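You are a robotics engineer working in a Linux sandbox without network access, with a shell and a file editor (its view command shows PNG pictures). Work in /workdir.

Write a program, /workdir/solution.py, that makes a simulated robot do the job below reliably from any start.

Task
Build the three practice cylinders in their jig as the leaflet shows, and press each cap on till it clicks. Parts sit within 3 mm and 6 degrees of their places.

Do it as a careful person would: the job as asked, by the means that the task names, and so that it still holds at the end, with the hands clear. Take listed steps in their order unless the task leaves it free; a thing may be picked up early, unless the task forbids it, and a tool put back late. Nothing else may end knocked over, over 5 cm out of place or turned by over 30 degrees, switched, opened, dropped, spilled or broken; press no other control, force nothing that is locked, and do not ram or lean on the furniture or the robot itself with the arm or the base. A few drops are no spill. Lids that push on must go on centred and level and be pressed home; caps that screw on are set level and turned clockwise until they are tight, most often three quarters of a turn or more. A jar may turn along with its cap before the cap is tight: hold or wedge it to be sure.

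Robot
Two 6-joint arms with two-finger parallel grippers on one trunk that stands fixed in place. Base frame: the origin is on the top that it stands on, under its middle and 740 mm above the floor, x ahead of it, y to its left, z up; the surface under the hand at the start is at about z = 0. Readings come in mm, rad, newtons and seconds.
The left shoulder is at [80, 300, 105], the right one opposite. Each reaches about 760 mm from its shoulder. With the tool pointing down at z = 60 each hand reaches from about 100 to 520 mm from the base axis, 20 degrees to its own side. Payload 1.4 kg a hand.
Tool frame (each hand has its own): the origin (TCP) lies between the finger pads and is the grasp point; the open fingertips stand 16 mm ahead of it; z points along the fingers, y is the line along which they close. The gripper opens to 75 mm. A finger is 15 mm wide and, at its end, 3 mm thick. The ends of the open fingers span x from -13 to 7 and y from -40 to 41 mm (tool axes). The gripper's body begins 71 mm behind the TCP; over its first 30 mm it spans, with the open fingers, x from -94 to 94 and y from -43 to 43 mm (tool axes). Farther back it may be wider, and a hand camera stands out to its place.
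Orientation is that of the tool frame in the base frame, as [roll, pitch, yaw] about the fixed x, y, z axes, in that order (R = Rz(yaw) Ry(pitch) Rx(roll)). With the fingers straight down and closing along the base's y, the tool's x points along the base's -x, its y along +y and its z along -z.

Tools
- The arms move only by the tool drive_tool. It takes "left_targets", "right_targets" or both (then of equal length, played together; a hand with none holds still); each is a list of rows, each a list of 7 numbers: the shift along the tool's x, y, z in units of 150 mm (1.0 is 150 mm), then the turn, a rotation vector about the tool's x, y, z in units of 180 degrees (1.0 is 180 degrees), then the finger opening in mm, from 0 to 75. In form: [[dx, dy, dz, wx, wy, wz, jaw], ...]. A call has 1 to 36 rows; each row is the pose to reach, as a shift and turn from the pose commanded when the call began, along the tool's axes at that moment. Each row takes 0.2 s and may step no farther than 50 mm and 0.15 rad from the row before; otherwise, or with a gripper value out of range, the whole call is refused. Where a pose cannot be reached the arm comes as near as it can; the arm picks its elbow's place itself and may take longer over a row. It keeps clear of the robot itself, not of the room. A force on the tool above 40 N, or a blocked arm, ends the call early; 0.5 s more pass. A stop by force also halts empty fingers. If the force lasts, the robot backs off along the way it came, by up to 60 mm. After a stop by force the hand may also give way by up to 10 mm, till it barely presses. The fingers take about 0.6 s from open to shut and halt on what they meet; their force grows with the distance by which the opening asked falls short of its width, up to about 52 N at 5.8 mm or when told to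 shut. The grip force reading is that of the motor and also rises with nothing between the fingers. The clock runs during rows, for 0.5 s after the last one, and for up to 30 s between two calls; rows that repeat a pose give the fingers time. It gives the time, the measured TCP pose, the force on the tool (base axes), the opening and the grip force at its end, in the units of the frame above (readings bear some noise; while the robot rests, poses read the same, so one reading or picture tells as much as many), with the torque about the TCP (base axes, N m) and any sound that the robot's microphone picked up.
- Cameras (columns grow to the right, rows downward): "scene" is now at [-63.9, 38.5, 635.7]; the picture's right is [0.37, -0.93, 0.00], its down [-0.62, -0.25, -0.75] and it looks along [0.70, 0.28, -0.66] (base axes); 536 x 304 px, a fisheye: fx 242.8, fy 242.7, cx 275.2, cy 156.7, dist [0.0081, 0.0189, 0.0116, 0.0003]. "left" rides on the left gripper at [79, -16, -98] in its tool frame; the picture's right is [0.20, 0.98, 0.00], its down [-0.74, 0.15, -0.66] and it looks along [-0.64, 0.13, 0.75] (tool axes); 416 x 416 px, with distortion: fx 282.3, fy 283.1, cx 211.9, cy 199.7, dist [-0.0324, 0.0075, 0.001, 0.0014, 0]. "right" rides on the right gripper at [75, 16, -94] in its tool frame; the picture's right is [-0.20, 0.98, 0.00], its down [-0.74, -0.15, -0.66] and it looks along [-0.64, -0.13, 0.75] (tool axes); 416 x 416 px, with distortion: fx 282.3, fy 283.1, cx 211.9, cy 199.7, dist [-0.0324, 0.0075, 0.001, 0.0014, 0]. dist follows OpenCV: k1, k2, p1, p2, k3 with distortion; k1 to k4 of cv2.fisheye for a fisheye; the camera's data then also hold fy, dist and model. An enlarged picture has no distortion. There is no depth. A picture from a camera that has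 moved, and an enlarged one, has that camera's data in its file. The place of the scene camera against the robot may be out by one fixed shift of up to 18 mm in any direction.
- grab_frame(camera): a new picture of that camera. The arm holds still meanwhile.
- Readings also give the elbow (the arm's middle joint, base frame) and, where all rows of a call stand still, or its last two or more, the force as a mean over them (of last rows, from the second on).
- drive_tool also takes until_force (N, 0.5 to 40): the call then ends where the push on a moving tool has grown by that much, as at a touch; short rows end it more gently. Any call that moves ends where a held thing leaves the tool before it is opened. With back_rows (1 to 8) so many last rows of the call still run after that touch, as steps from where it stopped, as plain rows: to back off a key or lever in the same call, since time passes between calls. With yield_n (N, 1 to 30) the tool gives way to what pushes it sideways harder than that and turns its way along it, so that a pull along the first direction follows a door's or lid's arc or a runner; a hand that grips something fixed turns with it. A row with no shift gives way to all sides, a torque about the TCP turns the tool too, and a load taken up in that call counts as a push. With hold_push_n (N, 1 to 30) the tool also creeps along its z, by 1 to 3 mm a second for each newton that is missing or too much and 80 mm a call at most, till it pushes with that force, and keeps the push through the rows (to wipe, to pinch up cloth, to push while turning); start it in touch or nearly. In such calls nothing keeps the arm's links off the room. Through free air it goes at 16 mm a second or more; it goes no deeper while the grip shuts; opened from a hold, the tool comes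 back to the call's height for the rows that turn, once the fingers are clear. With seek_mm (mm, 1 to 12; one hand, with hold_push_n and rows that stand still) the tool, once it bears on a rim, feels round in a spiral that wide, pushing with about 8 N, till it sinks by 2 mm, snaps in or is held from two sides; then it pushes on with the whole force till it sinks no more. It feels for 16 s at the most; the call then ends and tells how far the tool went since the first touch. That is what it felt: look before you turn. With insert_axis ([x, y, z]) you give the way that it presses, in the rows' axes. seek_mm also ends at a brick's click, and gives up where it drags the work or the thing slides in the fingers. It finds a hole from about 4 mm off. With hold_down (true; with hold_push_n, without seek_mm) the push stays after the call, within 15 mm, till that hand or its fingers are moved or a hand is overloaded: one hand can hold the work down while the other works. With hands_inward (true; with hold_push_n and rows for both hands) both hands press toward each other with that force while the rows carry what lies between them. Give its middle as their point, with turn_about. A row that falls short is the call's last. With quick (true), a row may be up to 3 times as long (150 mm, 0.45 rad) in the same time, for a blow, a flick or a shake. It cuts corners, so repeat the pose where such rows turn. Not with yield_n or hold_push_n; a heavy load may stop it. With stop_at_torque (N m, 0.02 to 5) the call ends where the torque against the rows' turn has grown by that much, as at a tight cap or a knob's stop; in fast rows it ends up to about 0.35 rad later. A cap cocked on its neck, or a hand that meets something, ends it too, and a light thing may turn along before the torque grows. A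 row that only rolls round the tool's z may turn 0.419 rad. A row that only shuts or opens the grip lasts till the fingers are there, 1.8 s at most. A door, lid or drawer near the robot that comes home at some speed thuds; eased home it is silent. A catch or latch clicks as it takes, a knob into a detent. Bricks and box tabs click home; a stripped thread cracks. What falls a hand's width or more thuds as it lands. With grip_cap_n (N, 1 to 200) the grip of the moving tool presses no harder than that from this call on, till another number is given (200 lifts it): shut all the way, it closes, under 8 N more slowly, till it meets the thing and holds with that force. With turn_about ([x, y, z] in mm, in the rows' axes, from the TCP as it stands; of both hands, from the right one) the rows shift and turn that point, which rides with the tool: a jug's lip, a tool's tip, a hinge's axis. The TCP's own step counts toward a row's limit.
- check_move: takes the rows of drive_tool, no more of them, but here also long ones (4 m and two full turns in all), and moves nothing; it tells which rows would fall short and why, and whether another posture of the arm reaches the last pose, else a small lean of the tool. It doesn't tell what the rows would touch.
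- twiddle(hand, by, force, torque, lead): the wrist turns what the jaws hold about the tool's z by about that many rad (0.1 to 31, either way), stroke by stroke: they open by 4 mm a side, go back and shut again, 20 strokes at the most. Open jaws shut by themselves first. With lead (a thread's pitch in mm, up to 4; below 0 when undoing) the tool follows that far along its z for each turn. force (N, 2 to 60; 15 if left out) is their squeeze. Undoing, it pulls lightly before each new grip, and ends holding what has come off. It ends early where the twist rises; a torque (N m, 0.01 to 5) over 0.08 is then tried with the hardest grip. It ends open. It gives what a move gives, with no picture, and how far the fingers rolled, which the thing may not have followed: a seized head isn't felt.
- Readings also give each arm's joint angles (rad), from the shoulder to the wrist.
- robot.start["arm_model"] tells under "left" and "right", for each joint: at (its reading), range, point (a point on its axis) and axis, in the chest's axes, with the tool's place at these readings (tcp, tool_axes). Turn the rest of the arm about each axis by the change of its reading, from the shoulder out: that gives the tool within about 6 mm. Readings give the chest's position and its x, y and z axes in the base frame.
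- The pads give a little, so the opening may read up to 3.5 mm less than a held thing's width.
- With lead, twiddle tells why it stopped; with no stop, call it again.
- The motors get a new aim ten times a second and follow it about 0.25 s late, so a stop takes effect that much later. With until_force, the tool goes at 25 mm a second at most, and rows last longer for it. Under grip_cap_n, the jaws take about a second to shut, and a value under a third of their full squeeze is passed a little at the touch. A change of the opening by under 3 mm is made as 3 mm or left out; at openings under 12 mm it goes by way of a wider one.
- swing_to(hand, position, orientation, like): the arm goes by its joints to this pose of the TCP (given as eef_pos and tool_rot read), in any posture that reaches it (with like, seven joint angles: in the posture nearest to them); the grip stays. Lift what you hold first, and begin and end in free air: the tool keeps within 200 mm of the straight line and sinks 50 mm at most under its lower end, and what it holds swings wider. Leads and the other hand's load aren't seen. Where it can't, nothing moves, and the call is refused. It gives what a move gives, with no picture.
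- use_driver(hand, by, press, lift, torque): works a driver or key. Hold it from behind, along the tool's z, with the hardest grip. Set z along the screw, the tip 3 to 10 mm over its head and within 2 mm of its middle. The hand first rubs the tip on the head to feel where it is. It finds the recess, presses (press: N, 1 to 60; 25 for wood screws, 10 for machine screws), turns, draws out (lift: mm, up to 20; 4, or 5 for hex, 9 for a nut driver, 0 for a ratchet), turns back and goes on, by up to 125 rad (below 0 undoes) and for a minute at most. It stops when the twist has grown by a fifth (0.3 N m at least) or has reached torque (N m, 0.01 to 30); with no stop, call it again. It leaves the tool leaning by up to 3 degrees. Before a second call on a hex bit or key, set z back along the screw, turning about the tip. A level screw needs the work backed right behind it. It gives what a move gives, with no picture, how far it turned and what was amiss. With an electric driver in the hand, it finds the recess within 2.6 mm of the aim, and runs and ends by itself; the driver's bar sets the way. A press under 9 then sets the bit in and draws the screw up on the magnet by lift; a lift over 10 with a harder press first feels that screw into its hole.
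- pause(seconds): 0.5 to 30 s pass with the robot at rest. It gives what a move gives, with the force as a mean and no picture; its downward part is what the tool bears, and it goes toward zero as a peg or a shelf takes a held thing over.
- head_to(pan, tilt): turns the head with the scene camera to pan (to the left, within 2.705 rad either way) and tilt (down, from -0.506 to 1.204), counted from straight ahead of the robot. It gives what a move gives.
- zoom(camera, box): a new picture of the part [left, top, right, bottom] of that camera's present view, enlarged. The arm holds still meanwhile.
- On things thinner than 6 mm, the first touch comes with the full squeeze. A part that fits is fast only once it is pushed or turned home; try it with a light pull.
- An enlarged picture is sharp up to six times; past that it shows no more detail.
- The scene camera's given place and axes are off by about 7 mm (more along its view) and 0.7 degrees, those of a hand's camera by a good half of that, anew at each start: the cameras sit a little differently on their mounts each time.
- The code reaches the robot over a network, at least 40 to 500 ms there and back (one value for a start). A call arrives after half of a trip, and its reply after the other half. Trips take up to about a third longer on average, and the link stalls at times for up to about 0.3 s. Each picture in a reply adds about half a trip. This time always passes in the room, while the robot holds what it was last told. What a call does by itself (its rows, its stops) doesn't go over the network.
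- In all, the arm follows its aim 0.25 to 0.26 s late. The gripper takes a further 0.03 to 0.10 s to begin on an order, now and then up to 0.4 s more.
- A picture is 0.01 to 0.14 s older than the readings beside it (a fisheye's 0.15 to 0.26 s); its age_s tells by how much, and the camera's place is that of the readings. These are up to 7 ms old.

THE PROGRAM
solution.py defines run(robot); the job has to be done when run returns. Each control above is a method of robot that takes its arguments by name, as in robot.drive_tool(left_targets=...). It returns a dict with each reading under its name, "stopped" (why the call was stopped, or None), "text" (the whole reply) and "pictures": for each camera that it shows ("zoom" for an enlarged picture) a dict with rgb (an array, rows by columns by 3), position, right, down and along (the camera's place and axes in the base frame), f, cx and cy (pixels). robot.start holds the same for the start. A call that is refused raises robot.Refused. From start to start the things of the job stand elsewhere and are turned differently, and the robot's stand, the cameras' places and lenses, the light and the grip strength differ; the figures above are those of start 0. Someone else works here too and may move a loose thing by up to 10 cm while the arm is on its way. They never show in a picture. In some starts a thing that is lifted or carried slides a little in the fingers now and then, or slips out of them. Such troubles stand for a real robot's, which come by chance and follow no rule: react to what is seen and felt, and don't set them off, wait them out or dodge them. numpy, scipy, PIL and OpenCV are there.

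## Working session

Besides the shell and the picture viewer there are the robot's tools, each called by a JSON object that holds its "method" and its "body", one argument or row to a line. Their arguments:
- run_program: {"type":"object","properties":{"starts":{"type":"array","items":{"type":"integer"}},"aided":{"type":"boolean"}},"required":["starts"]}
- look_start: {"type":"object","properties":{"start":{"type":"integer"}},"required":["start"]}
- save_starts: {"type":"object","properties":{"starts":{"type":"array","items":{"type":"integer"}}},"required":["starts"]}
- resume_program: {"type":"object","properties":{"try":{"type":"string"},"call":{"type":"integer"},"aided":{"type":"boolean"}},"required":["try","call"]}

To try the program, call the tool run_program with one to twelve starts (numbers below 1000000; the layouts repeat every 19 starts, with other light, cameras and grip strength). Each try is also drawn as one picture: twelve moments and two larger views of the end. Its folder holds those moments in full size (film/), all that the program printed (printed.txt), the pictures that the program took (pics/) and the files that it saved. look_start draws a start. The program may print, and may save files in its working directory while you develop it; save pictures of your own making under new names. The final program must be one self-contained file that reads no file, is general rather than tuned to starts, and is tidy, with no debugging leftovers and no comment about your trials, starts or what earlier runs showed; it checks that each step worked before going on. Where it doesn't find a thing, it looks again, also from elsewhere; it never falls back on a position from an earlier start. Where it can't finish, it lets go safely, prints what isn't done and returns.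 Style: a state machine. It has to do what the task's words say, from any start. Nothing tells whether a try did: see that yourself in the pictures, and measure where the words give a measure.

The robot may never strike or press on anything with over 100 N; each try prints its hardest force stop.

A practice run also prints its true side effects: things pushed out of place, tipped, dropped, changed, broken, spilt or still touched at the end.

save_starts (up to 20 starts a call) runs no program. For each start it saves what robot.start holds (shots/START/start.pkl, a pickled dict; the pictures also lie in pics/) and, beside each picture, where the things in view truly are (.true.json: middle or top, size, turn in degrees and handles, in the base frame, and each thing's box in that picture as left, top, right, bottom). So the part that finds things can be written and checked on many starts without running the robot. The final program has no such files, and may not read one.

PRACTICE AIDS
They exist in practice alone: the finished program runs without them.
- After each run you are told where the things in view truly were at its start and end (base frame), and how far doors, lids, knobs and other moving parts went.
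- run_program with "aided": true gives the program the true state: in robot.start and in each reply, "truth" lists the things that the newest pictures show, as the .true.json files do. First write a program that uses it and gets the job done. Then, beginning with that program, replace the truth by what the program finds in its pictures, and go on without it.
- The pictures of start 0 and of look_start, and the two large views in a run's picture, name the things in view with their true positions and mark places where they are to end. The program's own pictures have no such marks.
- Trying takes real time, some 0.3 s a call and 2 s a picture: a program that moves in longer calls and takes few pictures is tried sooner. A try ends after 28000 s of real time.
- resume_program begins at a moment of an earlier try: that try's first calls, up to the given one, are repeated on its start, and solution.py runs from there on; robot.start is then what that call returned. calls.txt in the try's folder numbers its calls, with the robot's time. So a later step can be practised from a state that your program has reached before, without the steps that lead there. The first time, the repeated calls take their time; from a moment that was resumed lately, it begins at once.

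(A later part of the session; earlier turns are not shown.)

{"method": "run_program", "body": {
  "starts": [82,83,84,85,86,87,88,89,90,91,92,93]
}}

```text
start 82: the program ran to its end; ended at 533 s after 392 calls; force stops 0; side effects: none; picture: runs/030_start82/film.png
truly, at the start (base frame, mm): cylinder housing middle [427.0, -67.0, 13.0], turned 3.0 degrees; small piston middle [403.0, 64.0, 19.0], turned -16.0 degrees; piston spring middle [485.0, -332.0, 6.0], turned -29.0 degrees; cylinder housing middle [379.0, -296.0, 13.0], turned -58.0 degrees; large piston middle [163.0, -56.0, 19.0], turned -179.0 degrees; cylinder housing middle [382.0, 206.0, 13.0], turned -115.0 degrees; large piston middle [481.0, 65.0, 19.0], turned -52.0 degrees; cylinder cap middle [223.0, -146.0, 7.0], turned 156.0 degrees; cylinder cap middle [224.0, -249.0, 7.0], turned 167.0 degrees; seal plate middle [280.0, -534.0, 12.0], turned -90.0 degrees; cylinder leaflet middle [671.0, -148.0, 133.0], turned -90.0 degrees; seal plate middle [280.0, -590.0, 12.0], turned -90.0 degrees; solenoid valve middle [370.0, -652.0, 26.0], turned -90.0 degrees; seal plate middle [280.0, -646.0, 12.0], turned -90.0 degrees; solenoid valve middle [370.0, -710.0, 26.0], turned -90.0 degrees; seal plate middle [280.0, -702.0, 12.0], turned -90.0 degrees
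truly, at the end (base frame, mm): cylinder housing middle [333.0, -70.0, 19.0], turned -28.0 degrees; cylinder housing middle [333.0, -140.0, 19.0], turned -56.0 degrees; large piston middle [333.0, -210.0, 28.0], turned 121.0 degrees; cylinder housing middle [333.0, -210.0, 19.0], turned 135.0 degrees; cylinder cap middle [333.0, -140.0, 34.0], turned 111.0 degrees; cylinder cap middle [333.0, -210.0, 34.0], turned -177.0 degrees; cylinder cap middle [333.0, -70.0, 34.0], turned -160.0 degrees; seal plate middle [280.0, -534.0, 12.0], turned -90.0 degrees; blanking block middle [370.0, -536.0, 14.0], turned -90.0 degrees; seal plate middle [280.0, -590.0, 12.0], turned -90.0 degrees; solenoid valve middle [370.0, -594.0, 26.0], turned -90.0 degrees; seal plate middle [280.0, -646.0, 12.0], turned -90.0 degrees; valve coil middle [450.0, -600.0, 14.0], turned -90.0 degrees; solenoid valve middle [370.0, -652.0, 26.0], turned -90.0 degrees
Done: red housing of the red cylinder
Done: black housing of the black cylinder
Done: silver housing of the silver cylinder
Done: large piston of the silver cylinder
Done: small piston of the black cylinder
Done: large piston of the red cylinder
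Done: spring of the black cylinder
Done: spring of the silver cylinder
Done: spring of the red cylinder
Done: cap of the red cylinder
Done: cap of the black cylinder
Done: cap of the silver cylinder
cpu 119

start 83: the program ran to its end; ended at 547 s after 376 calls; force stops 0; side effects: none; picture: runs/030_start83/film.png
truly, at the start (base frame, mm): cylinder housing middle [265.0, 218.0, 13.0], turned -10.0 degrees; small piston middle [181.0, 17.0, 19.0], turned 5.0 degrees; cylinder housing middle [413.0, 136.0, 13.0], turned -90.0 degrees; large piston middle [208.0, 62.0, 19.0], turned -39.0 degrees; cylinder housing middle [558.0, 282.0, 13.0], turned -146.0 degrees; large piston middle [481.0, 234.0, 19.0], turned -98.0 degrees; cylinder cap middle [324.0, -160.0, 7.0], turned 5.0 degrees; cylinder cap middle [250.0, -60.0, 7.0], turned 165.0 degrees; cylinder cap middle [158.0, -219.0, 7.0], turned -68.0 degrees; blanking block middle [370.0, -336.0, 14.0], turned -90.0 degrees; solenoid valve middle [370.0, -394.0, 26.0], turned -90.0 degrees; valve coil middle [450.0, -400.0, 14.0], turned -90.0 degrees; seal plate middle [280.0, -334.0, 12.0], turned -90.0 degrees; seal plate middle [280.0, -390.0, 12.0], turned -90.0 degrees; solenoid valve middle [370.0, -452.0, 26.0], turned -90.0 degrees; valve coil middle [450.0, -460.0, 14.0], turned -90.0 degrees
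truly, at the end (base frame, mm): cylinder housing middle [333.0, 129.0, 19.0], turned 36.0 degrees; cylinder housing middle [333.0, 60.0, 19.0], turned -61.0 degrees; large piston middle [332.0, -11.0, 28.0], turned 22.0 degrees; cylinder housing middle [332.0, -10.0, 19.0], turned -146.0 degrees; large piston middle [334.0, 60.0, 28.0], turned -98.0 degrees; cylinder cap middle [333.0, 60.0, 34.0], turned -25.0 degrees; cylinder cap middle [333.0, 129.0, 34.0], turned -105.0 degrees; cylinder cap middle [332.0, -10.0, 34.0], turned -70.0 degrees; seal plate middle [280.0, -334.0, 12.0], turned -90.0 degrees; seal plate middle [280.0, -390.0, 12.0], turned -90.0 degrees; blanking block middle [370.0, -336.0, 14.0], turned -90.0 degrees; solenoid valve middle [370.0, -394.0, 26.0], turned -90.0 degrees; seal plate middle [280.0, -446.0, 12.0], turned -90.0 degrees; solenoid valve middle [370.0, -452.0, 26.0], turned -90.0 degrees; seal plate middle [280.0, -502.0, 12.0], turned -90.0 degrees; solenoid valve middle [370.0, -510.0, 26.0], turned -90.0 degrees
Done: red housing of the red cylinder
Done: black housing of the black cylinder
Done: silver housing of the silver cylinder
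Done: large piston of the silver cylinder
Done: small piston of the black cylinder
Trouble in 'approach': the large piston is not where it was
Done: large piston of the red cylinder
Done: spring of the red cylinder
Done: spring of the black cylinder
Done: spring of the silver cylinder
Done: cap of the black cylinder
Done: cap of the red cylinder
Done: cap of the silver cylinder
cpu 131

start 84: the program ran to its end; ended at 545 s after 456 calls; force stops 0; side effects: none; picture: runs/030_start84/film.png
truly, at the start (base frame, mm): cylinder housing middle [119.0, -33.0, 13.0], turned 63.0 degrees; small piston middle [491.0, -43.0, 19.0], turned -162.0 degrees; piston spring middle [444.0, 110.0, 6.0], turned -82.0 degrees; cylinder housing middle [609.0, 164.0, 13.0], turned -111.0 degrees; large piston middle [391.0, -10.0, 19.0], turned -88.0 degrees; cylinder housing middle [336.0, 151.0, 13.0], turned 5.0 degrees; large piston middle [104.0, 70.0, 19.0], turned -95.0 degrees; piston spring middle [404.0, -278.0, 6.0], turned -25.0 degrees; cylinder cap middle [134.0, -160.0, 7.0], turned -98.0 degrees; cylinder cap middle [356.0, -372.0, 7.0], turned -48.0 degrees; cylinder cap middle [497.0, -229.0, 7.0], turned -108.0 degrees; blanking block middle [370.0, -436.0, 14.0], turned -90.0 degrees; seal plate middle [280.0, -434.0, 12.0], turned -90.0 degrees; solenoid valve middle [370.0, -494.0, 26.0], turned -90.0 degrees; valve coil middle [450.0, -500.0, 14.0], turned -90.0 degrees; cylinder leaflet middle [644.0, -171.0, 133.0], turned -88.0 degrees
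truly, at the end (base frame, mm): cylinder housing middle [333.0, 30.0, 19.0], turned 19.0 degrees; piston spring middle [332.0, -39.0, 21.0], turned -49.0 degrees; cylinder housing middle [333.0, -40.0, 19.0], turned -111.0 degrees; cylinder housing middle [333.0, -110.0, 19.0], turned 4.0 degrees; large piston middle [333.0, -110.0, 28.0], turned 161.0 degrees; cylinder cap middle [333.0, 30.0, 34.0], turned -143.0 degrees; cylinder cap middle [333.0, -40.0, 34.0], turned -64.0 degrees; cylinder cap middle [333.0, -110.0, 34.0], turned -107.0 degrees; seal plate middle [280.0, -434.0, 12.0], turned -90.0 degrees; blanking block middle [370.0, -436.0, 14.0], turned -90.0 degrees; seal plate middle [280.0, -490.0, 12.0], turned -90.0 degrees; solenoid valve middle [370.0, -494.0, 26.0], turned -90.0 degrees; seal plate middle [280.0, -546.0, 12.0], turned -90.0 degrees; solenoid valve middle [370.0, -552.0, 26.0], turned -90.0 degrees; valve coil middle [450.0, -500.0, 14.0], turned -90.0 degrees; seal plate middle [280.0, -602.0, 12.0], turned -90.0 degrees
Done: black housing of the black cylinder
Done: silver housing of the silver cylinder
Done: red housing of the red cylinder
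Done: large piston of the red cylinder
Done: large piston of the silver cylinder
Done: small piston of the black cylinder
Done: spring of the black cylinder
Done: spring of the red cylinder
Done: spring of the silver cylinder
Done: cap of the red cylinder
Trouble in 'grasp': the cap does not show plainly
Done: cap of the black cylinder
Done: cap of the silver cylinder
cpu 134

start 85: the program ran to its end; ended at 591 s after 385 calls; force stops 0; side effects: none; picture: runs/030_start85/film.png
truly, at the start (base frame, mm): cylinder housing middle [381.0, 190.0, 13.0], turned -94.0 degrees; small piston middle [383.0, 19.0, 19.0], turned -123.0 degrees; cylinder housing middle [277.0, 263.0, 13.0], turned -58.0 degrees; large piston middle [431.0, 280.0, 19.0], turned -75.0 degrees; cylinder housing middle [389.0, 124.0, 13.0], turned -40.0 degrees; large piston middle [445.0, 409.0, 19.0], turned 3.0 degrees; cylinder cap middle [183.0, -138.0, 7.0], turned -41.0 degrees; cylinder cap middle [179.0, 24.0, 7.0], turned 91.0 degrees; cylinder cap middle [359.0, -66.0, 7.0], turned 67.0 degrees; valve coil middle [400.0, -350.0, 14.0], turned -90.0 degrees; blanking block middle [320.0, -286.0, 14.0], turned -90.0 degrees; solenoid valve middle [320.0, -344.0, 26.0], turned -90.0 degrees; valve coil middle [400.0, -410.0, 14.0], turned -90.0 degrees; solenoid valve middle [320.0, -402.0, 26.0], turned -90.0 degrees; seal plate middle [230.0, -284.0, 12.0], turned -90.0 degrees; valve coil middle [400.0, -470.0, 14.0], turned -90.0 degrees
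truly, at the end (base frame, mm): cylinder housing middle [283.0, 180.0, 19.0], turned -80.0 degrees; cylinder housing middle [283.0, 110.0, 19.0], turned -14.0 degrees; large piston middle [283.0, 110.0, 28.0], turned -76.0 degrees; cylinder housing middle [283.0, 40.0, 19.0], turned -10.0 degrees; large piston middle [283.0, 41.0, 28.0], turned -13.0 degrees; cylinder cap middle [283.0, 110.0, 34.0], turned 35.0 degrees; cylinder cap middle [283.0, 180.0, 34.0], turned 165.0 degrees; cylinder cap middle [283.0, 40.0, 34.0], turned 21.0 degrees; solenoid valve middle [320.0, -344.0, 26.0], turned -90.0 degrees; solenoid valve middle [320.0, -402.0, 26.0], turned -90.0 degrees; seal plate middle [230.0, -340.0, 12.0], turned -90.0 degrees; seal plate middle [230.0, -396.0, 12.0], turned -90.0 degrees; blanking block middle [320.0, -286.0, 14.0], turned -90.0 degrees; solenoid valve middle [320.0, -460.0, 26.0], turned -90.0 degrees; seal plate middle [230.0, -284.0, 12.0], turned -90.0 degrees; seal plate middle [230.0, -452.0, 12.0], turned -90.0 degrees
Done: silver housing of the silver cylinder
Done: black housing of the black cylinder
Done: red housing of the red cylinder
Done: large piston of the silver cylinder
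Done: small piston of the black cylinder
Done: large piston of the red cylinder
Trouble in 'grasp': the spring does not show plainly
Done: spring of the black cylinder
Done: spring of the silver cylinder
Done: spring of the red cylinder
Done: cap of the silver cylinder
Done: cap of the black cylinder
Done: cap of the red cylinder
cpu 132

start 86: the program ran to its end; ended at 505 s after 405 calls; force stops 0; side effects: none; picture: runs/030_start86/film.png
truly, at the start (base frame, mm): cylinder housing middle [253.0, 3.0, 13.0], turned 66.0 degrees; small piston middle [418.0, 246.0, 19.0], turned 143.0 degrees; cylinder housing middle [96.0, 131.0, 13.0], turned 58.0 degrees; large piston middle [259.0, 130.0, 19.0], turned -48.0 degrees; cylinder housing middle [362.0, 161.0, 13.0], turned 137.0 degrees; large piston middle [409.0, -133.0, 19.0], turned 65.0 degrees; cylinder cap middle [479.0, -352.0, 7.0], turned -31.0 degrees; cylinder cap middle [191.0, -246.0, 7.0], turned -159.0 degrees; cylinder cap middle [451.0, -226.0, 7.0], turned 13.0 degrees; blanking block middle [370.0, -486.0, 14.0], turned -90.0 degrees; valve coil middle [450.0, -550.0, 14.0], turned -90.0 degrees; cylinder leaflet middle [649.0, -151.0, 133.0], turned -93.0 degrees; seal plate middle [280.0, -596.0, 12.0], turned -90.0 degrees; solenoid valve middle [370.0, -660.0, 26.0], turned -90.0 degrees; seal plate middle [280.0, -652.0, 12.0], turned -90.0 degrees
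truly, at the end (base frame, mm): cylinder housing middle [333.0, -20.0, 19.0], turned 35.0 degrees; small piston middle [332.0, -20.0, 28.0], turned 159.0 degrees; cylinder housing middle [333.0, -90.0, 19.0], turned -45.0 degrees; large piston middle [332.0, -160.0, 28.0], turned -106.0 degrees; cylinder housing middle [333.0, -160.0, 19.0], turned 76.0 degrees; cylinder cap middle [333.0, -90.0, 34.0], turned -15.0 degrees; cylinder cap middle [333.0, -160.0, 34.0], turned -144.0 degrees; cylinder cap middle [333.0, -20.0, 34.0], turned -2.0 degrees; seal plate middle [280.0, -484.0, 12.0], turned -90.0 degrees; blanking block middle [370.0, -486.0, 14.0], turned -90.0 degrees; seal plate middle [280.0, -540.0, 12.0], turned -90.0 degrees; solenoid valve middle [370.0, -544.0, 26.0], turned -90.0 degrees; seal plate middle [280.0, -596.0, 12.0], turned -90.0 degrees; valve coil middle [450.0, -550.0, 14.0], turned -90.0 degrees; solenoid valve middle [370.0, -602.0, 26.0], turned -90.0 degrees; seal plate middle [280.0, -652.0, 12.0], turned -90.0 degrees
Done: red housing of the red cylinder
Done: black housing of the black cylinder
Done: silver housing of the silver cylinder
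Done: small piston of the black cylinder
Done: large piston of the red cylinder
Done: large piston of the silver cylinder
Done: spring of the red cylinder
Done: spring of the silver cylinder
Trouble in 'grasp': the spring does not show plainly
Done: spring of the black cylinder
Done: cap of the red cylinder
Done: cap of the black cylinder
Done: cap of the silver cylinder
cpu 138

start 87: the program ran to its end; ended at 610 s after 392 calls; force stops 0; side effects: none; picture: runs/030_start87/film.png
truly, at the start (base frame, mm): cylinder housing middle [391.0, -95.0, 13.0], turned 11.0 degrees; small piston middle [449.0, 97.0, 19.0], turned -5.0 degrees; cylinder housing middle [377.0, 246.0, 13.0], turned 68.0 degrees; large piston middle [216.0, 63.0, 19.0], turned -138.0 degrees; cylinder housing middle [178.0, -110.0, 13.0], turned 49.0 degrees; large piston middle [352.0, 141.0, 19.0], turned -91.0 degrees; cylinder cap middle [232.0, -209.0, 7.0], turned 168.0 degrees; cylinder cap middle [437.0, -365.0, 7.0], turned -108.0 degrees; seal plate middle [280.0, -534.0, 12.0], turned -90.0 degrees; cylinder leaflet middle [608.0, -81.0, 133.0], turned -89.0 degrees; solenoid valve middle [370.0, -594.0, 26.0], turned -90.0 degrees; seal plate middle [280.0, -590.0, 12.0], turned -90.0 degrees; solenoid valve middle [370.0, -652.0, 26.0], turned -90.0 degrees; seal plate middle [280.0, -646.0, 12.0], turned -90.0 degrees; solenoid valve middle [370.0, -710.0, 26.0], turned -90.0 degrees; seal plate middle [280.0, -702.0, 12.0], turned -90.0 degrees
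truly, at the end (base frame, mm): cylinder housing middle [332.0, -70.0, 19.0], turned -3.0 degrees; small piston middle [333.0, -70.0, 28.0], turned -3.0 degrees; cylinder housing middle [333.0, -140.0, 19.0], turned -66.0 degrees; cylinder housing middle [333.0, -210.0, 19.0], turned -11.0 degrees; large piston middle [332.0, -140.0, 28.0], turned -107.0 degrees; cylinder cap middle [332.0, -70.0, 34.0], turned 153.0 degrees; cylinder cap middle [333.0, -210.0, 34.0], turned -93.0 degrees; cylinder cap middle [333.0, -140.0, 34.0], turned 153.0 degrees; seal plate middle [280.0, -534.0, 12.0], turned -90.0 degrees; blanking block middle [370.0, -536.0, 14.0], turned -90.0 degrees; seal plate middle [280.0, -590.0, 12.0], turned -90.0 degrees; solenoid valve middle [370.0, -594.0, 26.0], turned -90.0 degrees; seal plate middle [280.0, -646.0, 12.0], turned -90.0 degrees; valve coil middle [450.0, -600.0, 14.0], turned -90.0 degrees; solenoid valve middle [370.0, -652.0, 26.0], turned -90.0 degrees
Done: silver housing of the silver cylinder
Done: black housing of the black cylinder
Trouble in 'carry': the left arm stopped: stopped in row 4 (left hand): the held thing left the tool; the commanded pose is now the measured one
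Done: red housing of the red cylinder
Done: large piston of the silver cylinder
Done: small piston of the black cylinder
Done: large piston of the red cylinder
Done: spring of the black cylinder
Done: spring of the red cylinder
Done: spring of the silver cylinder
Done: cap of the red cylinder
Done: cap of the silver cylinder
Done: cap of the black cylinder
cpu 149

start 88: the program ran to its end; ended at 498 s after 379 calls; force stops 0; side effects: none; picture: runs/030_start88/film.png
truly, at the start (base frame, mm): cylinder housing middle [216.0, 198.0, 13.0], turned 13.0 degrees; small piston middle [424.0, 170.0, 19.0], turned 164.0 degrees; piston spring middle [338.0, -166.0, 6.0], turned -53.0 degrees; cylinder housing middle [550.0, 353.0, 13.0], turned 94.0 degrees; large piston middle [360.0, 236.0, 19.0], turned 66.0 degrees; piston spring middle [284.0, -123.0, 6.0], turned 103.0 degrees; cylinder housing middle [225.0, 129.0, 13.0], turned 98.0 degrees; large piston middle [294.0, 397.0, 19.0], turned 87.0 degrees; cylinder cap middle [224.0, 35.0, 7.0], turned -11.0 degrees; cylinder cap middle [466.0, 117.0, 7.0], turned 176.0 degrees; cylinder cap middle [392.0, -64.0, 7.0], turned 123.0 degrees; blanking block middle [370.0, -336.0, 14.0], turned -90.0 degrees; solenoid valve middle [370.0, -394.0, 26.0], turned -90.0 degrees; valve coil middle [450.0, -400.0, 14.0], turned -90.0 degrees; seal plate middle [280.0, -334.0, 12.0], turned -90.0 degrees; seal plate middle [280.0, -390.0, 12.0], turned -90.0 degrees
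truly, at the end (base frame, mm): cylinder housing middle [333.0, 130.0, 19.0], turned 28.0 degrees; small piston middle [333.0, 130.0, 28.0], turned 164.0 degrees; cylinder housing middle [334.0, 60.0, 19.0], turned 94.0 degrees; large piston middle [333.0, 60.0, 28.0], turned 83.0 degrees; cylinder housing middle [333.0, -11.0, 19.0], turned 143.0 degrees; large piston middle [333.0, -11.0, 28.0], turned 73.0 degrees; cylinder cap middle [333.0, 130.0, 34.0], turned 45.0 degrees; cylinder cap middle [334.0, 60.0, 34.0], turned -155.0 degrees; cylinder cap middle [333.0, -11.0, 34.0], turned 109.0 degrees; seal plate middle [280.0, -334.0, 12.0], turned -90.0 degrees; seal plate middle [280.0, -390.0, 12.0], turned -90.0 degrees; blanking block middle [370.0, -336.0, 14.0], turned -90.0 degrees; seal plate middle [280.0, -446.0, 12.0], turned -90.0 degrees; solenoid valve middle [370.0, -394.0, 26.0], turned -90.0 degrees; solenoid valve middle [370.0, -452.0, 26.0], turned -90.0 degrees; seal plate middle [280.0, -502.0, 12.0], turned -90.0 degrees
Done: silver housing of the silver cylinder
Done: black housing of the black cylinder
Done: red housing of the red cylinder
Done: large piston of the red cylinder
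Done: large piston of the silver cylinder
Done: small piston of the black cylinder
Done: spring of the black cylinder
Done: spring of the silver cylinder
Done: spring of the red cylinder
Done: cap of the black cylinder
Done: cap of the silver cylinder
Done: cap of the red cylinder
cpu 116

start 89: the program ran to its end; ended at 516 s after 376 calls; force stops 0; side effects: none; picture: runs/030_start89/film.png
truly, at the start (base frame, mm): cylinder housing middle [442.0, 139.0, 13.0], turned -23.0 degrees; small piston middle [259.0, -26.0, 19.0], turned -16.0 degrees; cylinder housing middle [343.0, 196.0, 13.0], turned -66.0 degrees; large piston middle [405.0, -114.0, 19.0], turned 150.0 degrees; cylinder housing middle [454.0, -265.0, 13.0], turned -179.0 degrees; large piston middle [263.0, -203.0, 19.0], turned 102.0 degrees; piston spring middle [478.0, -319.0, 6.0], turned -146.0 degrees; cylinder cap middle [166.0, -24.0, 7.0], turned 12.0 degrees; cylinder cap middle [336.0, -338.0, 7.0], turned -79.0 degrees; blanking block middle [370.0, -486.0, 14.0], turned -90.0 degrees; valve coil middle [450.0, -550.0, 14.0], turned -90.0 degrees; seal plate middle [280.0, -540.0, 12.0], turned -90.0 degrees; solenoid valve middle [370.0, -602.0, 26.0], turned -90.0 degrees; seal plate middle [280.0, -596.0, 12.0], turned -90.0 degrees; cylinder leaflet middle [647.0, 15.0, 133.0], turned -90.0 degrees; solenoid valve middle [370.0, -660.0, 26.0], turned -90.0 degrees
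truly, at the end (base frame, mm): cylinder housing middle [333.0, -21.0, 19.0], turned 6.0 degrees; cylinder housing middle [333.0, -90.0, 19.0], turned -65.0 degrees; cylinder housing middle [333.0, -160.0, 19.0], turned -179.0 degrees; large piston middle [332.0, -160.0, 28.0], turned 73.0 degrees; cylinder cap middle [333.0, -21.0, 34.0], turned 87.0 degrees; cylinder cap middle [333.0, -160.0, 34.0], turned 179.0 degrees; cylinder cap middle [333.0, -90.0, 34.0], turned -78.0 degrees; seal plate middle [280.0, -484.0, 12.0], turned -90.0 degrees; blanking block middle [370.0, -486.0, 14.0], turned -90.0 degrees; seal plate middle [280.0, -540.0, 12.0], turned -90.0 degrees; solenoid valve middle [370.0, -544.0, 26.0], turned -90.0 degrees; seal plate middle [280.0, -596.0, 12.0], turned -90.0 degrees; solenoid valve middle [370.0, -602.0, 26.0], turned -90.0 degrees; valve coil middle [450.0, -550.0, 14.0], turned -90.0 degrees; seal plate middle [280.0, -652.0, 12.0], turned -90.0 degrees; valve coil middle [450.0, -610.0, 14.0], turned -90.0 degrees
Done: silver housing of the silver cylinder
Done: black housing of the black cylinder
Done: red housing of the red cylinder
Done: large piston of the red cylinder
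Done: small piston of the black cylinder
Done: large piston of the silver cylinder
Done: spring of the silver cylinder
Done: spring of the red cylinder
Done: spring of the black cylinder
Done: cap of the black cylinder
Done: cap of the red cylinder
Done: cap of the silver cylinder
cpu 121

start 90: the program ran to its end; ended at 513 s after 403 calls; force stops 0; side effects: none; picture: runs/030_start90/film.png
truly, at the start (base frame, mm): cylinder housing middle [326.0, 304.0, 13.0], turned 146.0 degrees; small piston middle [459.0, 59.0, 19.0], turned -135.0 degrees; cylinder housing middle [181.0, 79.0, 13.0], turned -126.0 degrees; large piston middle [417.0, 392.0, 19.0], turned 149.0 degrees; cylinder housing middle [177.0, -1.0, 13.0], turned -113.0 degrees; large piston middle [203.0, 280.0, 19.0], turned 105.0 degrees; piston spring middle [502.0, 154.0, 6.0], turned -32.0 degrees; cylinder cap middle [409.0, -219.0, 7.0], turned -75.0 degrees; cylinder cap middle [144.0, -270.0, 7.0], turned 171.0 degrees; cylinder cap middle [445.0, -141.0, 7.0], turned -55.0 degrees; blanking block middle [370.0, -386.0, 14.0], turned -90.0 degrees; seal plate middle [280.0, -384.0, 12.0], turned -90.0 degrees; solenoid valve middle [370.0, -444.0, 26.0], turned -90.0 degrees; valve coil middle [450.0, -450.0, 14.0], turned -90.0 degrees; solenoid valve middle [370.0, -502.0, 26.0], turned -90.0 degrees; valve coil middle [450.0, -510.0, 14.0], turned -90.0 degrees
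truly, at the end (base frame, mm): cylinder housing middle [333.0, 80.0, 19.0], turned 145.0 degrees; small piston middle [334.0, 80.0, 28.0], turned -105.0 degrees; cylinder housing middle [333.0, 10.0, 19.0], turned -66.0 degrees; large piston middle [333.0, 9.0, 28.0], turned 134.0 degrees; cylinder housing middle [333.0, -60.0, 19.0], turned -176.0 degrees; piston spring middle [332.0, -61.0, 21.0], turned -32.0 degrees; cylinder cap middle [333.0, -60.0, 34.0], turned -88.0 degrees; cylinder cap middle [333.0, 80.0, 34.0], turned -39.0 degrees; cylinder cap middle [333.0, 10.0, 34.0], turned -72.0 degrees; seal plate middle [280.0, -384.0, 12.0], turned -90.0 degrees; seal plate middle [280.0, -440.0, 12.0], turned -90.0 degrees; blanking block middle [370.0, -386.0, 14.0], turned -90.0 degrees; solenoid valve middle [370.0, -444.0, 26.0], turned -90.0 degrees; seal plate middle [280.0, -496.0, 12.0], turned -90.0 degrees; solenoid valve middle [370.0, -502.0, 26.0], turned -90.0 degrees; seal plate middle [280.0, -552.0, 12.0], turned -90.0 degrees
Done: red housing of the red cylinder
Done: black housing of the black cylinder
Done: silver housing of the silver cylinder
Done: large piston of the red cylinder
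Done: small piston of the black cylinder
Done: large piston of the silver cylinder
Done: spring of the black cylinder
Done: spring of the red cylinder
Done: spring of the silver cylinder
Done: cap of the silver cylinder
Done: cap of the red cylinder
Done: cap of the black cylinder
cpu 124

start 91: the program ran to its end; ended at 520 s after 423 calls; force stops 0; side effects: none; picture: runs/030_start91/film.png
truly, at the start (base frame, mm): cylinder housing middle [379.0, 230.0, 13.0], turned 176.0 degrees; small piston middle [322.0, 260.0, 19.0], turned 133.0 degrees; piston spring middle [581.0, -144.0, 6.0], turned 105.0 degrees; cylinder housing middle [448.0, 202.0, 13.0], turned -13.0 degrees; large piston middle [437.0, 322.0, 19.0], turned -126.0 degrees; cylinder housing middle [158.0, -51.0, 13.0], turned 97.0 degrees; large piston middle [491.0, 315.0, 19.0], turned -131.0 degrees; piston spring middle [364.0, -282.0, 6.0], turned -121.0 degrees; cylinder cap middle [351.0, -183.0, 7.0], turned 56.0 degrees; cylinder cap middle [439.0, 25.0, 7.0], turned 31.0 degrees; cylinder cap middle [424.0, -128.0, 7.0], turned -52.0 degrees; blanking block middle [370.0, -336.0, 14.0], turned -90.0 degrees; solenoid valve middle [370.0, -394.0, 26.0], turned -90.0 degrees; valve coil middle [450.0, -400.0, 14.0], turned -90.0 degrees; seal plate middle [280.0, -334.0, 12.0], turned -90.0 degrees; seal plate middle [280.0, -390.0, 12.0], turned -90.0 degrees
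truly, at the end (base frame, mm): cylinder housing middle [333.0, 130.0, 19.0], turned -170.0 degrees; small piston middle [333.0, 129.0, 28.0], turned 132.0 degrees; cylinder housing middle [333.0, 60.0, 19.0], turned 3.0 degrees; large piston middle [332.0, 60.0, 28.0], turned -125.0 degrees; cylinder housing middle [333.0, -10.0, 19.0], turned 172.0 degrees; large piston middle [333.0, -10.0, 28.0], turned -131.0 degrees; cylinder cap middle [333.0, -10.0, 34.0], turned 26.0 degrees; cylinder cap middle [333.0, 130.0, 34.0], turned 60.0 degrees; cylinder cap middle [333.0, 60.0, 34.0], turned -82.0 degrees; seal plate middle [280.0, -334.0, 12.0], turned -90.0 degrees; seal plate middle [280.0, -390.0, 12.0], turned -90.0 degrees; seal plate middle [280.0, -446.0, 12.0], turned -90.0 degrees; blanking block middle [370.0, -336.0, 14.0], turned -90.0 degrees; solenoid valve middle [370.0, -394.0, 26.0], turned -90.0 degrees; solenoid valve middle [370.0, -452.0, 26.0], turned -90.0 degrees; seal plate middle [280.0, -502.0, 12.0], turned -90.0 degrees
Done: silver housing of the silver cylinder
Done: red housing of the red cylinder
Done: black housing of the black cylinder
Done: large piston of the red cylinder
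Done: small piston of the black cylinder
Done: large piston of the silver cylinder
Done: spring of the silver cylinder
Done: spring of the red cylinder
Trouble in 'grasp': the spring does not show plainly
Trouble in 'grasp': the spring does not show plainly
Trouble in 'grasp': the spring does not show plainly
Done: spring of the black cylinder
Done: cap of the silver cylinder
Done: cap of the red cylinder
Done: cap of the black cylinder
cpu 171

start 92: the program ran to its end; ended at 540 s after 359 calls; force stops 0; side effects: none; picture: runs/030_start92/film.png
truly, at the start (base frame, mm): cylinder housing middle [392.0, 330.0, 13.0], turned -159.0 degrees; small piston middle [426.0, 217.0, 19.0], turned 176.0 degrees; cylinder housing middle [246.0, 222.0, 13.0], turned 174.0 degrees; cylinder housing middle [147.0, 84.0, 13.0], turned -42.0 degrees; large piston middle [473.0, 344.0, 19.0], turned 78.0 degrees; cylinder cap middle [436.0, -181.0, 7.0], turned 179.0 degrees; cylinder cap middle [255.0, -7.0, 7.0], turned -165.0 degrees; cylinder cap middle [385.0, 168.0, 7.0], turned -11.0 degrees; blanking block middle [370.0, -286.0, 14.0], turned -90.0 degrees; solenoid valve middle [370.0, -344.0, 26.0], turned -90.0 degrees; valve coil middle [450.0, -350.0, 14.0], turned -90.0 degrees; solenoid valve middle [370.0, -402.0, 26.0], turned -90.0 degrees; seal plate middle [280.0, -284.0, 12.0], turned -90.0 degrees; valve coil middle [450.0, -410.0, 14.0], turned -90.0 degrees; seal plate middle [280.0, -340.0, 12.0], turned -90.0 degrees; seal plate middle [280.0, -396.0, 12.0], turned -90.0 degrees
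truly, at the end (base frame, mm): cylinder housing middle [333.0, 180.0, 19.0], turned -163.0 degrees; small piston middle [332.0, 180.0, 28.0], turned -167.0 degrees; cylinder housing middle [333.0, 110.0, 19.0], turned -171.0 degrees; cylinder housing middle [333.0, 40.0, 19.0], turned -120.0 degrees; large piston middle [332.0, 110.0, 28.0], turned 79.0 degrees; cylinder cap middle [333.0, 40.0, 34.0], turned 164.0 degrees; cylinder cap middle [333.0, 180.0, 34.0], turned -151.0 degrees; cylinder cap middle [333.0, 110.0, 34.0], turned -11.0 degrees; seal plate middle [280.0, -340.0, 12.0], turned -90.0 degrees; seal plate middle [280.0, -396.0, 12.0], turned -90.0 degrees; seal plate middle [280.0, -284.0, 12.0], turned -90.0 degrees; seal plate middle [280.0, -452.0, 12.0], turned -90.0 degrees; solenoid valve middle [370.0, -344.0, 26.0], turned -90.0 degrees; solenoid valve middle [370.0, -402.0, 26.0], turned -90.0 degrees; blanking block middle [370.0, -286.0, 14.0], turned -90.0 degrees; solenoid valve middle [370.0, -460.0, 26.0], turned -90.0 degrees
Done: silver housing of the silver cylinder
Done: black housing of the black cylinder
Done: red housing of the red cylinder
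Done: small piston of the black cylinder
Done: large piston of the red cylinder
Done: large piston of the silver cylinder
Done: spring of the silver cylinder
Done: spring of the black cylinder
Done: spring of the red cylinder
Done: cap of the silver cylinder
Done: cap of the red cylinder
Done: cap of the black cylinder
cpu 111

start 93: the program ran to its end; ended at 517 s after 371 calls; force stops 0; side effects: none; picture: runs/030_start93/film.png
truly, at the start (base frame, mm): cylinder housing middle [431.0, -182.0, 13.0], turned 11.0 degrees; small piston middle [361.0, 291.0, 19.0], turned 18.0 degrees; cylinder housing middle [492.0, -41.0, 13.0], turned -162.0 degrees; large piston middle [491.0, 153.0, 19.0], turned -85.0 degrees; cylinder housing middle [259.0, 3.0, 13.0], turned -57.0 degrees; large piston middle [131.0, 233.0, 19.0], turned -167.0 degrees; piston spring middle [367.0, -291.0, 6.0], turned 108.0 degrees; cylinder cap middle [190.0, -239.0, 7.0], turned -19.0 degrees; cylinder cap middle [211.0, -99.0, 7.0], turned -36.0 degrees; cylinder cap middle [349.0, -236.0, 7.0], turned 94.0 degrees; blanking block middle [370.0, -436.0, 14.0], turned -90.0 degrees; seal plate middle [280.0, -434.0, 12.0], turned -90.0 degrees; solenoid valve middle [370.0, -494.0, 26.0], turned -90.0 degrees; valve coil middle [450.0, -500.0, 14.0], turned -90.0 degrees; seal plate middle [280.0, -546.0, 12.0], turned -90.0 degrees; cylinder leaflet middle [644.0, -108.0, 133.0], turned -93.0 degrees
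truly, at the end (base frame, mm): cylinder housing middle [333.0, 30.0, 19.0], turned -4.0 degrees; small piston middle [332.0, 30.0, 28.0], turned 26.0 degrees; cylinder housing middle [333.0, -40.0, 19.0], turned -162.0 degrees; large piston middle [332.0, -40.0, 28.0], turned -86.0 degrees; cylinder housing middle [333.0, -110.0, 19.0], turned -72.0 degrees; cylinder cap middle [333.0, 30.0, 34.0], turned -5.0 degrees; cylinder cap middle [333.0, -40.0, 34.0], turned -80.0 degrees; cylinder cap middle [333.0, -110.0, 34.0], turned 78.0 degrees; seal plate middle [280.0, -434.0, 12.0], turned -90.0 degrees; blanking block middle [370.0, -436.0, 14.0], turned -90.0 degrees; seal plate middle [280.0, -490.0, 12.0], turned -90.0 degrees; solenoid valve middle [370.0, -494.0, 26.0], turned -90.0 degrees; seal plate middle [280.0, -546.0, 12.0], turned -90.0 degrees; solenoid valve middle [370.0, -552.0, 26.0], turned -90.0 degrees; valve coil middle [450.0, -500.0, 14.0], turned -90.0 degrees; seal plate middle [280.0, -602.0, 12.0], turned -90.0 degrees
Done: black housing of the black cylinder
Done: silver housing of the silver cylinder
Done: red housing of the red cylinder
Done: small piston of the black cylinder
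Done: large piston of the red cylinder
Done: large piston of the silver cylinder
Done: spring of the silver cylinder
Done: spring of the red cylinder
Done: spring of the black cylinder
Done: cap of the silver cylinder
Done: cap of the red cylinder
Done: cap of the black cylinder
cpu 125
```

```bash
cd /workdir && rm -rf src_030 && cp -r src src_030 && cp solution.py backup_030.py; python3 dev/summ.py 030; grep -B14 -A3 "does not show plainly" runs/030_start91/notes.txt | cut -c1-260 | head -90
```

```text
030_start82 unsteady[80]; unsteady[86]; unsteady[199]; unsteady[203]; unsteady[207]; unsteady[209]; unsteady[211]; unsteady[213]; ins12 press3 relay1 surveys1
030_start83 ins12 press3 relay0 surveys2
030_start84 unsteady[236]; unsteady[241]; [438]grasp:the cap does not show plainly')
; ins13 press3 relay1 surveys2
030_start85 [269]grasp:the spring does not show plainly')
; ins12 press3 relay0 surveys2
030_start86 [335]grasp:the spring does not show plainly')
; ins12 press3 relay1 surveys2
030_start87 DROP[122]; [122]carry:the left arm stopped: stopped in row 4 ; unsteady[252]; ins12 press3 relay1 surveys1
030_start88 ins12 press3 relay0 surveys1
030_start89 ins12 press3 relay1 surveys1
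030_start90 ins12 press3 relay1 surveys1
030_start91 [290]grasp:the spring does not show plainly')
; [312]grasp:the spring does not show plainly')
; [331]grasp:the spring does not show plainly')
; ins12 press3 relay0 surveys4
030_start92 ins12 press3 relay0 surveys1
030_start93 ins12 press3 relay1 surveys1
[267] REHEARSE
[267] APPROACH
[278]    mv approach/move 9 err [-0.3 -1.5 -0.1] F [5.  2.  0.5] w 74.80  
[278]  again #90 [-3.1 -8.9  2.9]
[278]  locate look_closely #91 spring sup 1.00 cl 0.85 d [ 2.5 -0.4 -1.5] tilt [-0.8  0.7] brass
[278]  parts approach #90 [('spring', 588, -130, 0.49)]
[283]    mv approach/move 3 err [2.4 1.3 3.6] F [-8.3 -3.  -2.2] w 34.50  
[283]  restance spring of the black cylinder [ 588.7 -129.9] right [30.   0.6 30.  60.6] 0.00 cost 6.25 spot (array([210.,   0.,   0.]), array([0., 0., 1.]))
[283] GRASP
[283]  locate look_closely #92 spring sup 1.00 cl 0.77 d [-0.6 -3.1  0.9] tilt [-0.   0.2] brass
[286]    mv grasp/move 4 err [-0.9  1.4  2.3] F [1.6 1.5 2.5] w 34.80  
[286]  locate look_closely #93 spring sup 1.00 cl 0.82 d [ 1.5 -1.1 -0.9] tilt [-0.1  0.4] brass
[290]    mv grasp/move 1 err [ 0.1  0.8 -0.2] F [-4.9 -0.9  1.2] w 34.80  
[290]  locate look_closely #94 spring sup 1.00 cl 0.83 d [ 0.  -0.1 -0.5] tilt [0. 0.] None
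[290] !! grasp Trouble('the spring does not show plainly')
[290] SURVEY
[295]    mv park/move 17 err [ 3.6 -0.6  0.1] F [ 0.8  0.9 -2.7] w 34.80  
[295]  parts survey #102 [('cap', 357, -170, 0.82), ('cap', 443, 38, 0.81), ('cap', 429, -114, 0.8), ('spring', 587, -128, 0.5), ('spring', 471, -394, 0.36), ('spring', 471, -454, 0.35), ('spring', 471, -514, 0.34), ('large piston', 453, -380, 0.27), ('large p
[295] CHOOSE
[295] ===== spring of the black cylinder [ 470.9 -393.8] right [ 25.  -14.4  25.   15.6] 0.00 cost 1.19 spot None
[295] REHEARSE
[295] APPROACH
[308]    mv approach/move 10 err [-3.4  2.2  1.3] F [-2.6  0.  -0.5] w 74.80  
[308]  again #103 [-6.2 -1.2  4.5]
[308]  parts approach #103 []
[312]    mv approach/move 3 err [ 0.6  0.7 -0.1] F [-3.8  0.5 -1.3] w 34.80  
[312]  restance spring of the black cylinder [ 470.9 -393.8] right [ 25.  -29.4  25.   15.6] 0.00 cost 4.07 spot None
[312] GRASP
[312]  locate look_closely #104 spring sup 0.34 cl 0.18 d [-4.   0.1  9. ] tilt [-5.1  3.7] brass
[312] !! grasp Trouble('the spring does not show plainly')
[312] SURVEY
[316]    mv park/move 10 err [ 0.9 -0.9  0.6] F [ 0.9  1.2 -2.8] w 34.80  
[316]  parts survey #112 [('cap', 358, -173, 0.82), ('cap', 431, -118, 0.82), ('cap', 444, 35, 0.8), ('spring', 590, -132, 0.51), ('spring', 474, -398, 0.35), ('spring', 473, -459, 0.33), ('small piston', 632, 252, 0.3), ('small piston', 576, -96, 0.28)]
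[316] CHOOSE
[316] ===== spring of the black cylinder [ 473.2 -458.7] right [ 20.  -14.4  20.   30.6] 0.00 cost 1.08 spot None
[316] REHEARSE
[316] APPROACH
[329]    mv approach/move 11 err [-0.3  2.5 -1. ] F [-4.6  2.7 -1.8] w 74.80  
[329]  again #113 [-8.4  3.2  4.3]
[329]  parts approach #113 [('spring', 472, -458, 0.39)]
[331]    mv approach/move 1 err [-0.3  0.7 -1. ] F [ 5.5 -1.8  1.1] w 34.80  
[331]  restance spring of the black cylinder [ 473.2 -458.7] right [ 20.  -14.4  20.   30.6] 0.00 cost 3.29 spot None
[331] GRASP
[331]  locate look_closely #114 spring sup 0.39 cl 0.24 d [-2.2  1.5  9.7] tilt [-4.9  1.5] brass
[331] !! grasp Trouble('the spring does not show plainly')
[331] SURVEY
[336]    mv park/move 11 err [-1.4 -2.4  0.3] F [ 1.1  0.7 -2.4] w 34.80  
[336]  parts survey #122 [('cap', 430, -116, 0.82), ('cap', 357, -172, 0.82), ('cap', 444, 37, 0.79), ('spring', 589, -130, 0.53), ('spring', 472, -396, 0.35), ('spring', 472, -456, 0.33), ('small piston', 632, 254, 0.28), ('small piston', 645, 111, 0.22), ('s
```

```bash
cd /workdir && for s in 84 85 86; do echo == $s; grep -B7 -A1 "!! grasp" runs/030_start$s/notes.txt | cut -c1-200; done; echo; awk -F'[][]' '$2>=72 && $2<=95' runs/030_start82/notes.txt | cut -c1-190 | head -40
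```

```text
== 84
[433]  parts approach #141 [('cap', 133, -151, 0.78)]
[436]    mv approach/move 1 err [-2.6 -2.8  0.3] F [2.  0.5 0.4] w 58.00  
[436]  restance cap of the silver cylinder [ 133.3 -151.3] right [10.  30.7 10.   0.7] 0.00 cost 0.01 spot None
[436] GRASP
[436]  locate look_closely #142 cap sup 0.99 cl 0.65 d [-0.7  0.6  1.4] tilt [-0.1 -0.2] blue
[438]    mv grasp/move 3 err [-1.9 -0.2  1.2] F [-0.2  0.   2.1] w 58.00  
[438]  locate look_closely #143 cap sup 0.06 cl 0.05 d [ 0.2  0.2 -1.1] tilt [0.1 0.2] silver
[438] !! grasp Trouble('the cap does not show plainly')
[438] SURVEY
== 85
[262]  parts approach #71 [('spring', 293, -159, 0.59), ('cap', 350, -72, 0.39)]
[266]    mv approach/move 1 err [1.5 0.5 0.1] F [ 0.  -0.4  0.6] w 33.50  
[266]  restance spring of the silver cylinder [ 292.5 -159. ] right [10.  29.8 10.  -0.2] 0.00 cost 0.01 spot None
[266] GRASP
[266]  locate look_closely #72 spring sup 0.94 cl 0.67 d [ 0.1 -0.3  0.2] tilt [ 0.5 -1.9] brass
[269]    mv grasp/move 3 err [ 0.8 -1.   0.6] F [-0.2  2.   1.6] w 33.50  
[269]  locate look_closely #73 spring sup 0.00 cl 0.00 d [ 1.2 -5.4 -7.6] tilt [-5.9 -2.3] silver
[269] !! grasp Trouble('the spring does not show plainly')
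[269] SURVEY
== 86
[329]  parts approach #93 [('cap', 437, -238, 0.52), ('small piston', 564, 46, 0.33), ('small piston', 565, -56, 0.19)]
[332]    mv approach/move 1 err [-1.3 -0.2  1.3] F [-0.4 -1.2  1.3] w 34.30  
[332]  restance spring of the black cylinder [424.  -26.3] left [ 20.  -45.1  20.   -0.1] 0.00 cost 0.53 spot None
[332] GRASP
[332]  locate look_closely #94 spring sup 0.98 cl 0.85 d [0.3 1.9 1.3] tilt [-0.8  0.1] brass
[335]    mv grasp/move 3 err [-1.8  1.2 -3.4] F [ 3.8 -3.9 -0.1] w 34.30  
[335]  locate look_closely #95 spring sup 0.00 cl 0.00 d [ 6.3  2.6 -4.2] tilt [ 4.2 -3.8] silver
[335] !! grasp Trouble('the spring does not show plainly')
[335] SURVEY

[73]    mv grasp/move 2 err [ 0.4 -0.5 -2.6] F [3.7 1.9 0.4] w 58.00  
[73]  locate look_closely #21 black housing sup 0.80 cl 0.59 d [ 0.6 -0.9  0.6] tilt [-0.2 -0.2] black
[75]    mv grasp/lower 4 err [0.9 1.2 2.4] F [-0.7  0.   1.2] w 58.00  
[77]    mv grasp/grip 1 err [-0.6  0.7 -0.6] F [-0.4  0.1  3.7] w 38.90  
[77] CARRY
[78]    mv carry/move 4 err [ 1.2  0.2 -0.8] F [ 2.4  1.  -0.6] w 38.90  
[80]    mv carry/move 5 err [-1.6 -0.3 -0.6] F [ 0.1  0.7 -1.1] w 38.90  
[80]  locate measure_held #22 black housing sup 0.90 cl 0.66 d [-0.1  0.8 -0.1] tilt [ 0.3 -0.3] black
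[80] ALIGN
[80]   fit #23 jig sup 0.89 d [-1.5  0.2 -0.7]
[80]   fit #23 black housing sup 0.54 d [ 0.1 -0.  -0.4]
[80]   foot [-2.2  1.7 61.6] tilt [0.2 0.1] F [ 0.1  0.7 -1.1] steady False off [-2.8 -8.7 -1.5]
[84]    mv hover/move 6 err [-1.1  1.3  1.8] F [-0.9  0.1  1. ] w 38.90  
[84]   fit #24 jig sup 0.94 d [ 0.3 -0.2  0.3]
[84]   fit #24 black housing sup 0.59 d [-0.1 -0.  -0.2]
[84]   foot [-1.5  1.5 31.4] tilt [0.1 0.1] F [-0.9  0.1  1. ] steady True off [-2.4 -9.  -1.1]
[86]    mv hover/move 4 err [ 0.6 -1.  -0.3] F [-0.4  0.3  1.9] w 38.90  
[86]   fit #25 jig sup 0.88 d [0.1 0.1 0.2]
[86]   fit #25 black housing sup 0.55 d [-0.1 -0.  -0.2]
[86]   foot [ 0.6 -1.1 15.4] tilt [-0.1  0.1] F [-0.4  0.3  1.9] steady False off [-2.4 -9.  -0.8]
[88]    mv lift_clear/move 5 err [ 0.   0.3 -2.9] F [-0.9  0.  -1.8] w 38.90  
[88]  locate measure_held #26 black housing sup 0.93 cl 0.68 d [-0. -0. -0.] tilt [-0.1 -0.1] black
[90]    mv hover/move 7 err [-0.4 -0.1  3.5] F [-0.4  0.8  1.3] w 38.90  
[90]   fit #27 jig sup 0.93 d [-0.2  0.  -0.2]
[90]   fit #27 black housing sup 0.55 d [ 0.  -0.  -0.3]
[90]   foot [-0.3 -0.3 19.6] tilt [0.1 0.5] F [-0.4  0.8  1.3] steady True off [-2.6 -9.  -1. ]
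[90] INSERT
[93]    mv insert/lower 8 err [ 1.1 -0.1  0. ] F [0.9 2.1 6.6] w 38.90  
[93]   fit #28 jig sup 0.92 d [ 0.1  0.2 -0.3]
[93]   fit #28 black housing sup 0.50 d [ 0.  -0.1 -0.3]
[93]   foot [ 0.8 -0.4  5.4] tilt [0.1 0.3] F [0.9 2.1 6.6] steady False off [-2.5 -8.8 -1.4]
[93] RELEASE
[95]    mv release/grip 1 err [-0.3 -0.2 -1. ] F [-0.1  0.2  1.4] w 47.90  
```

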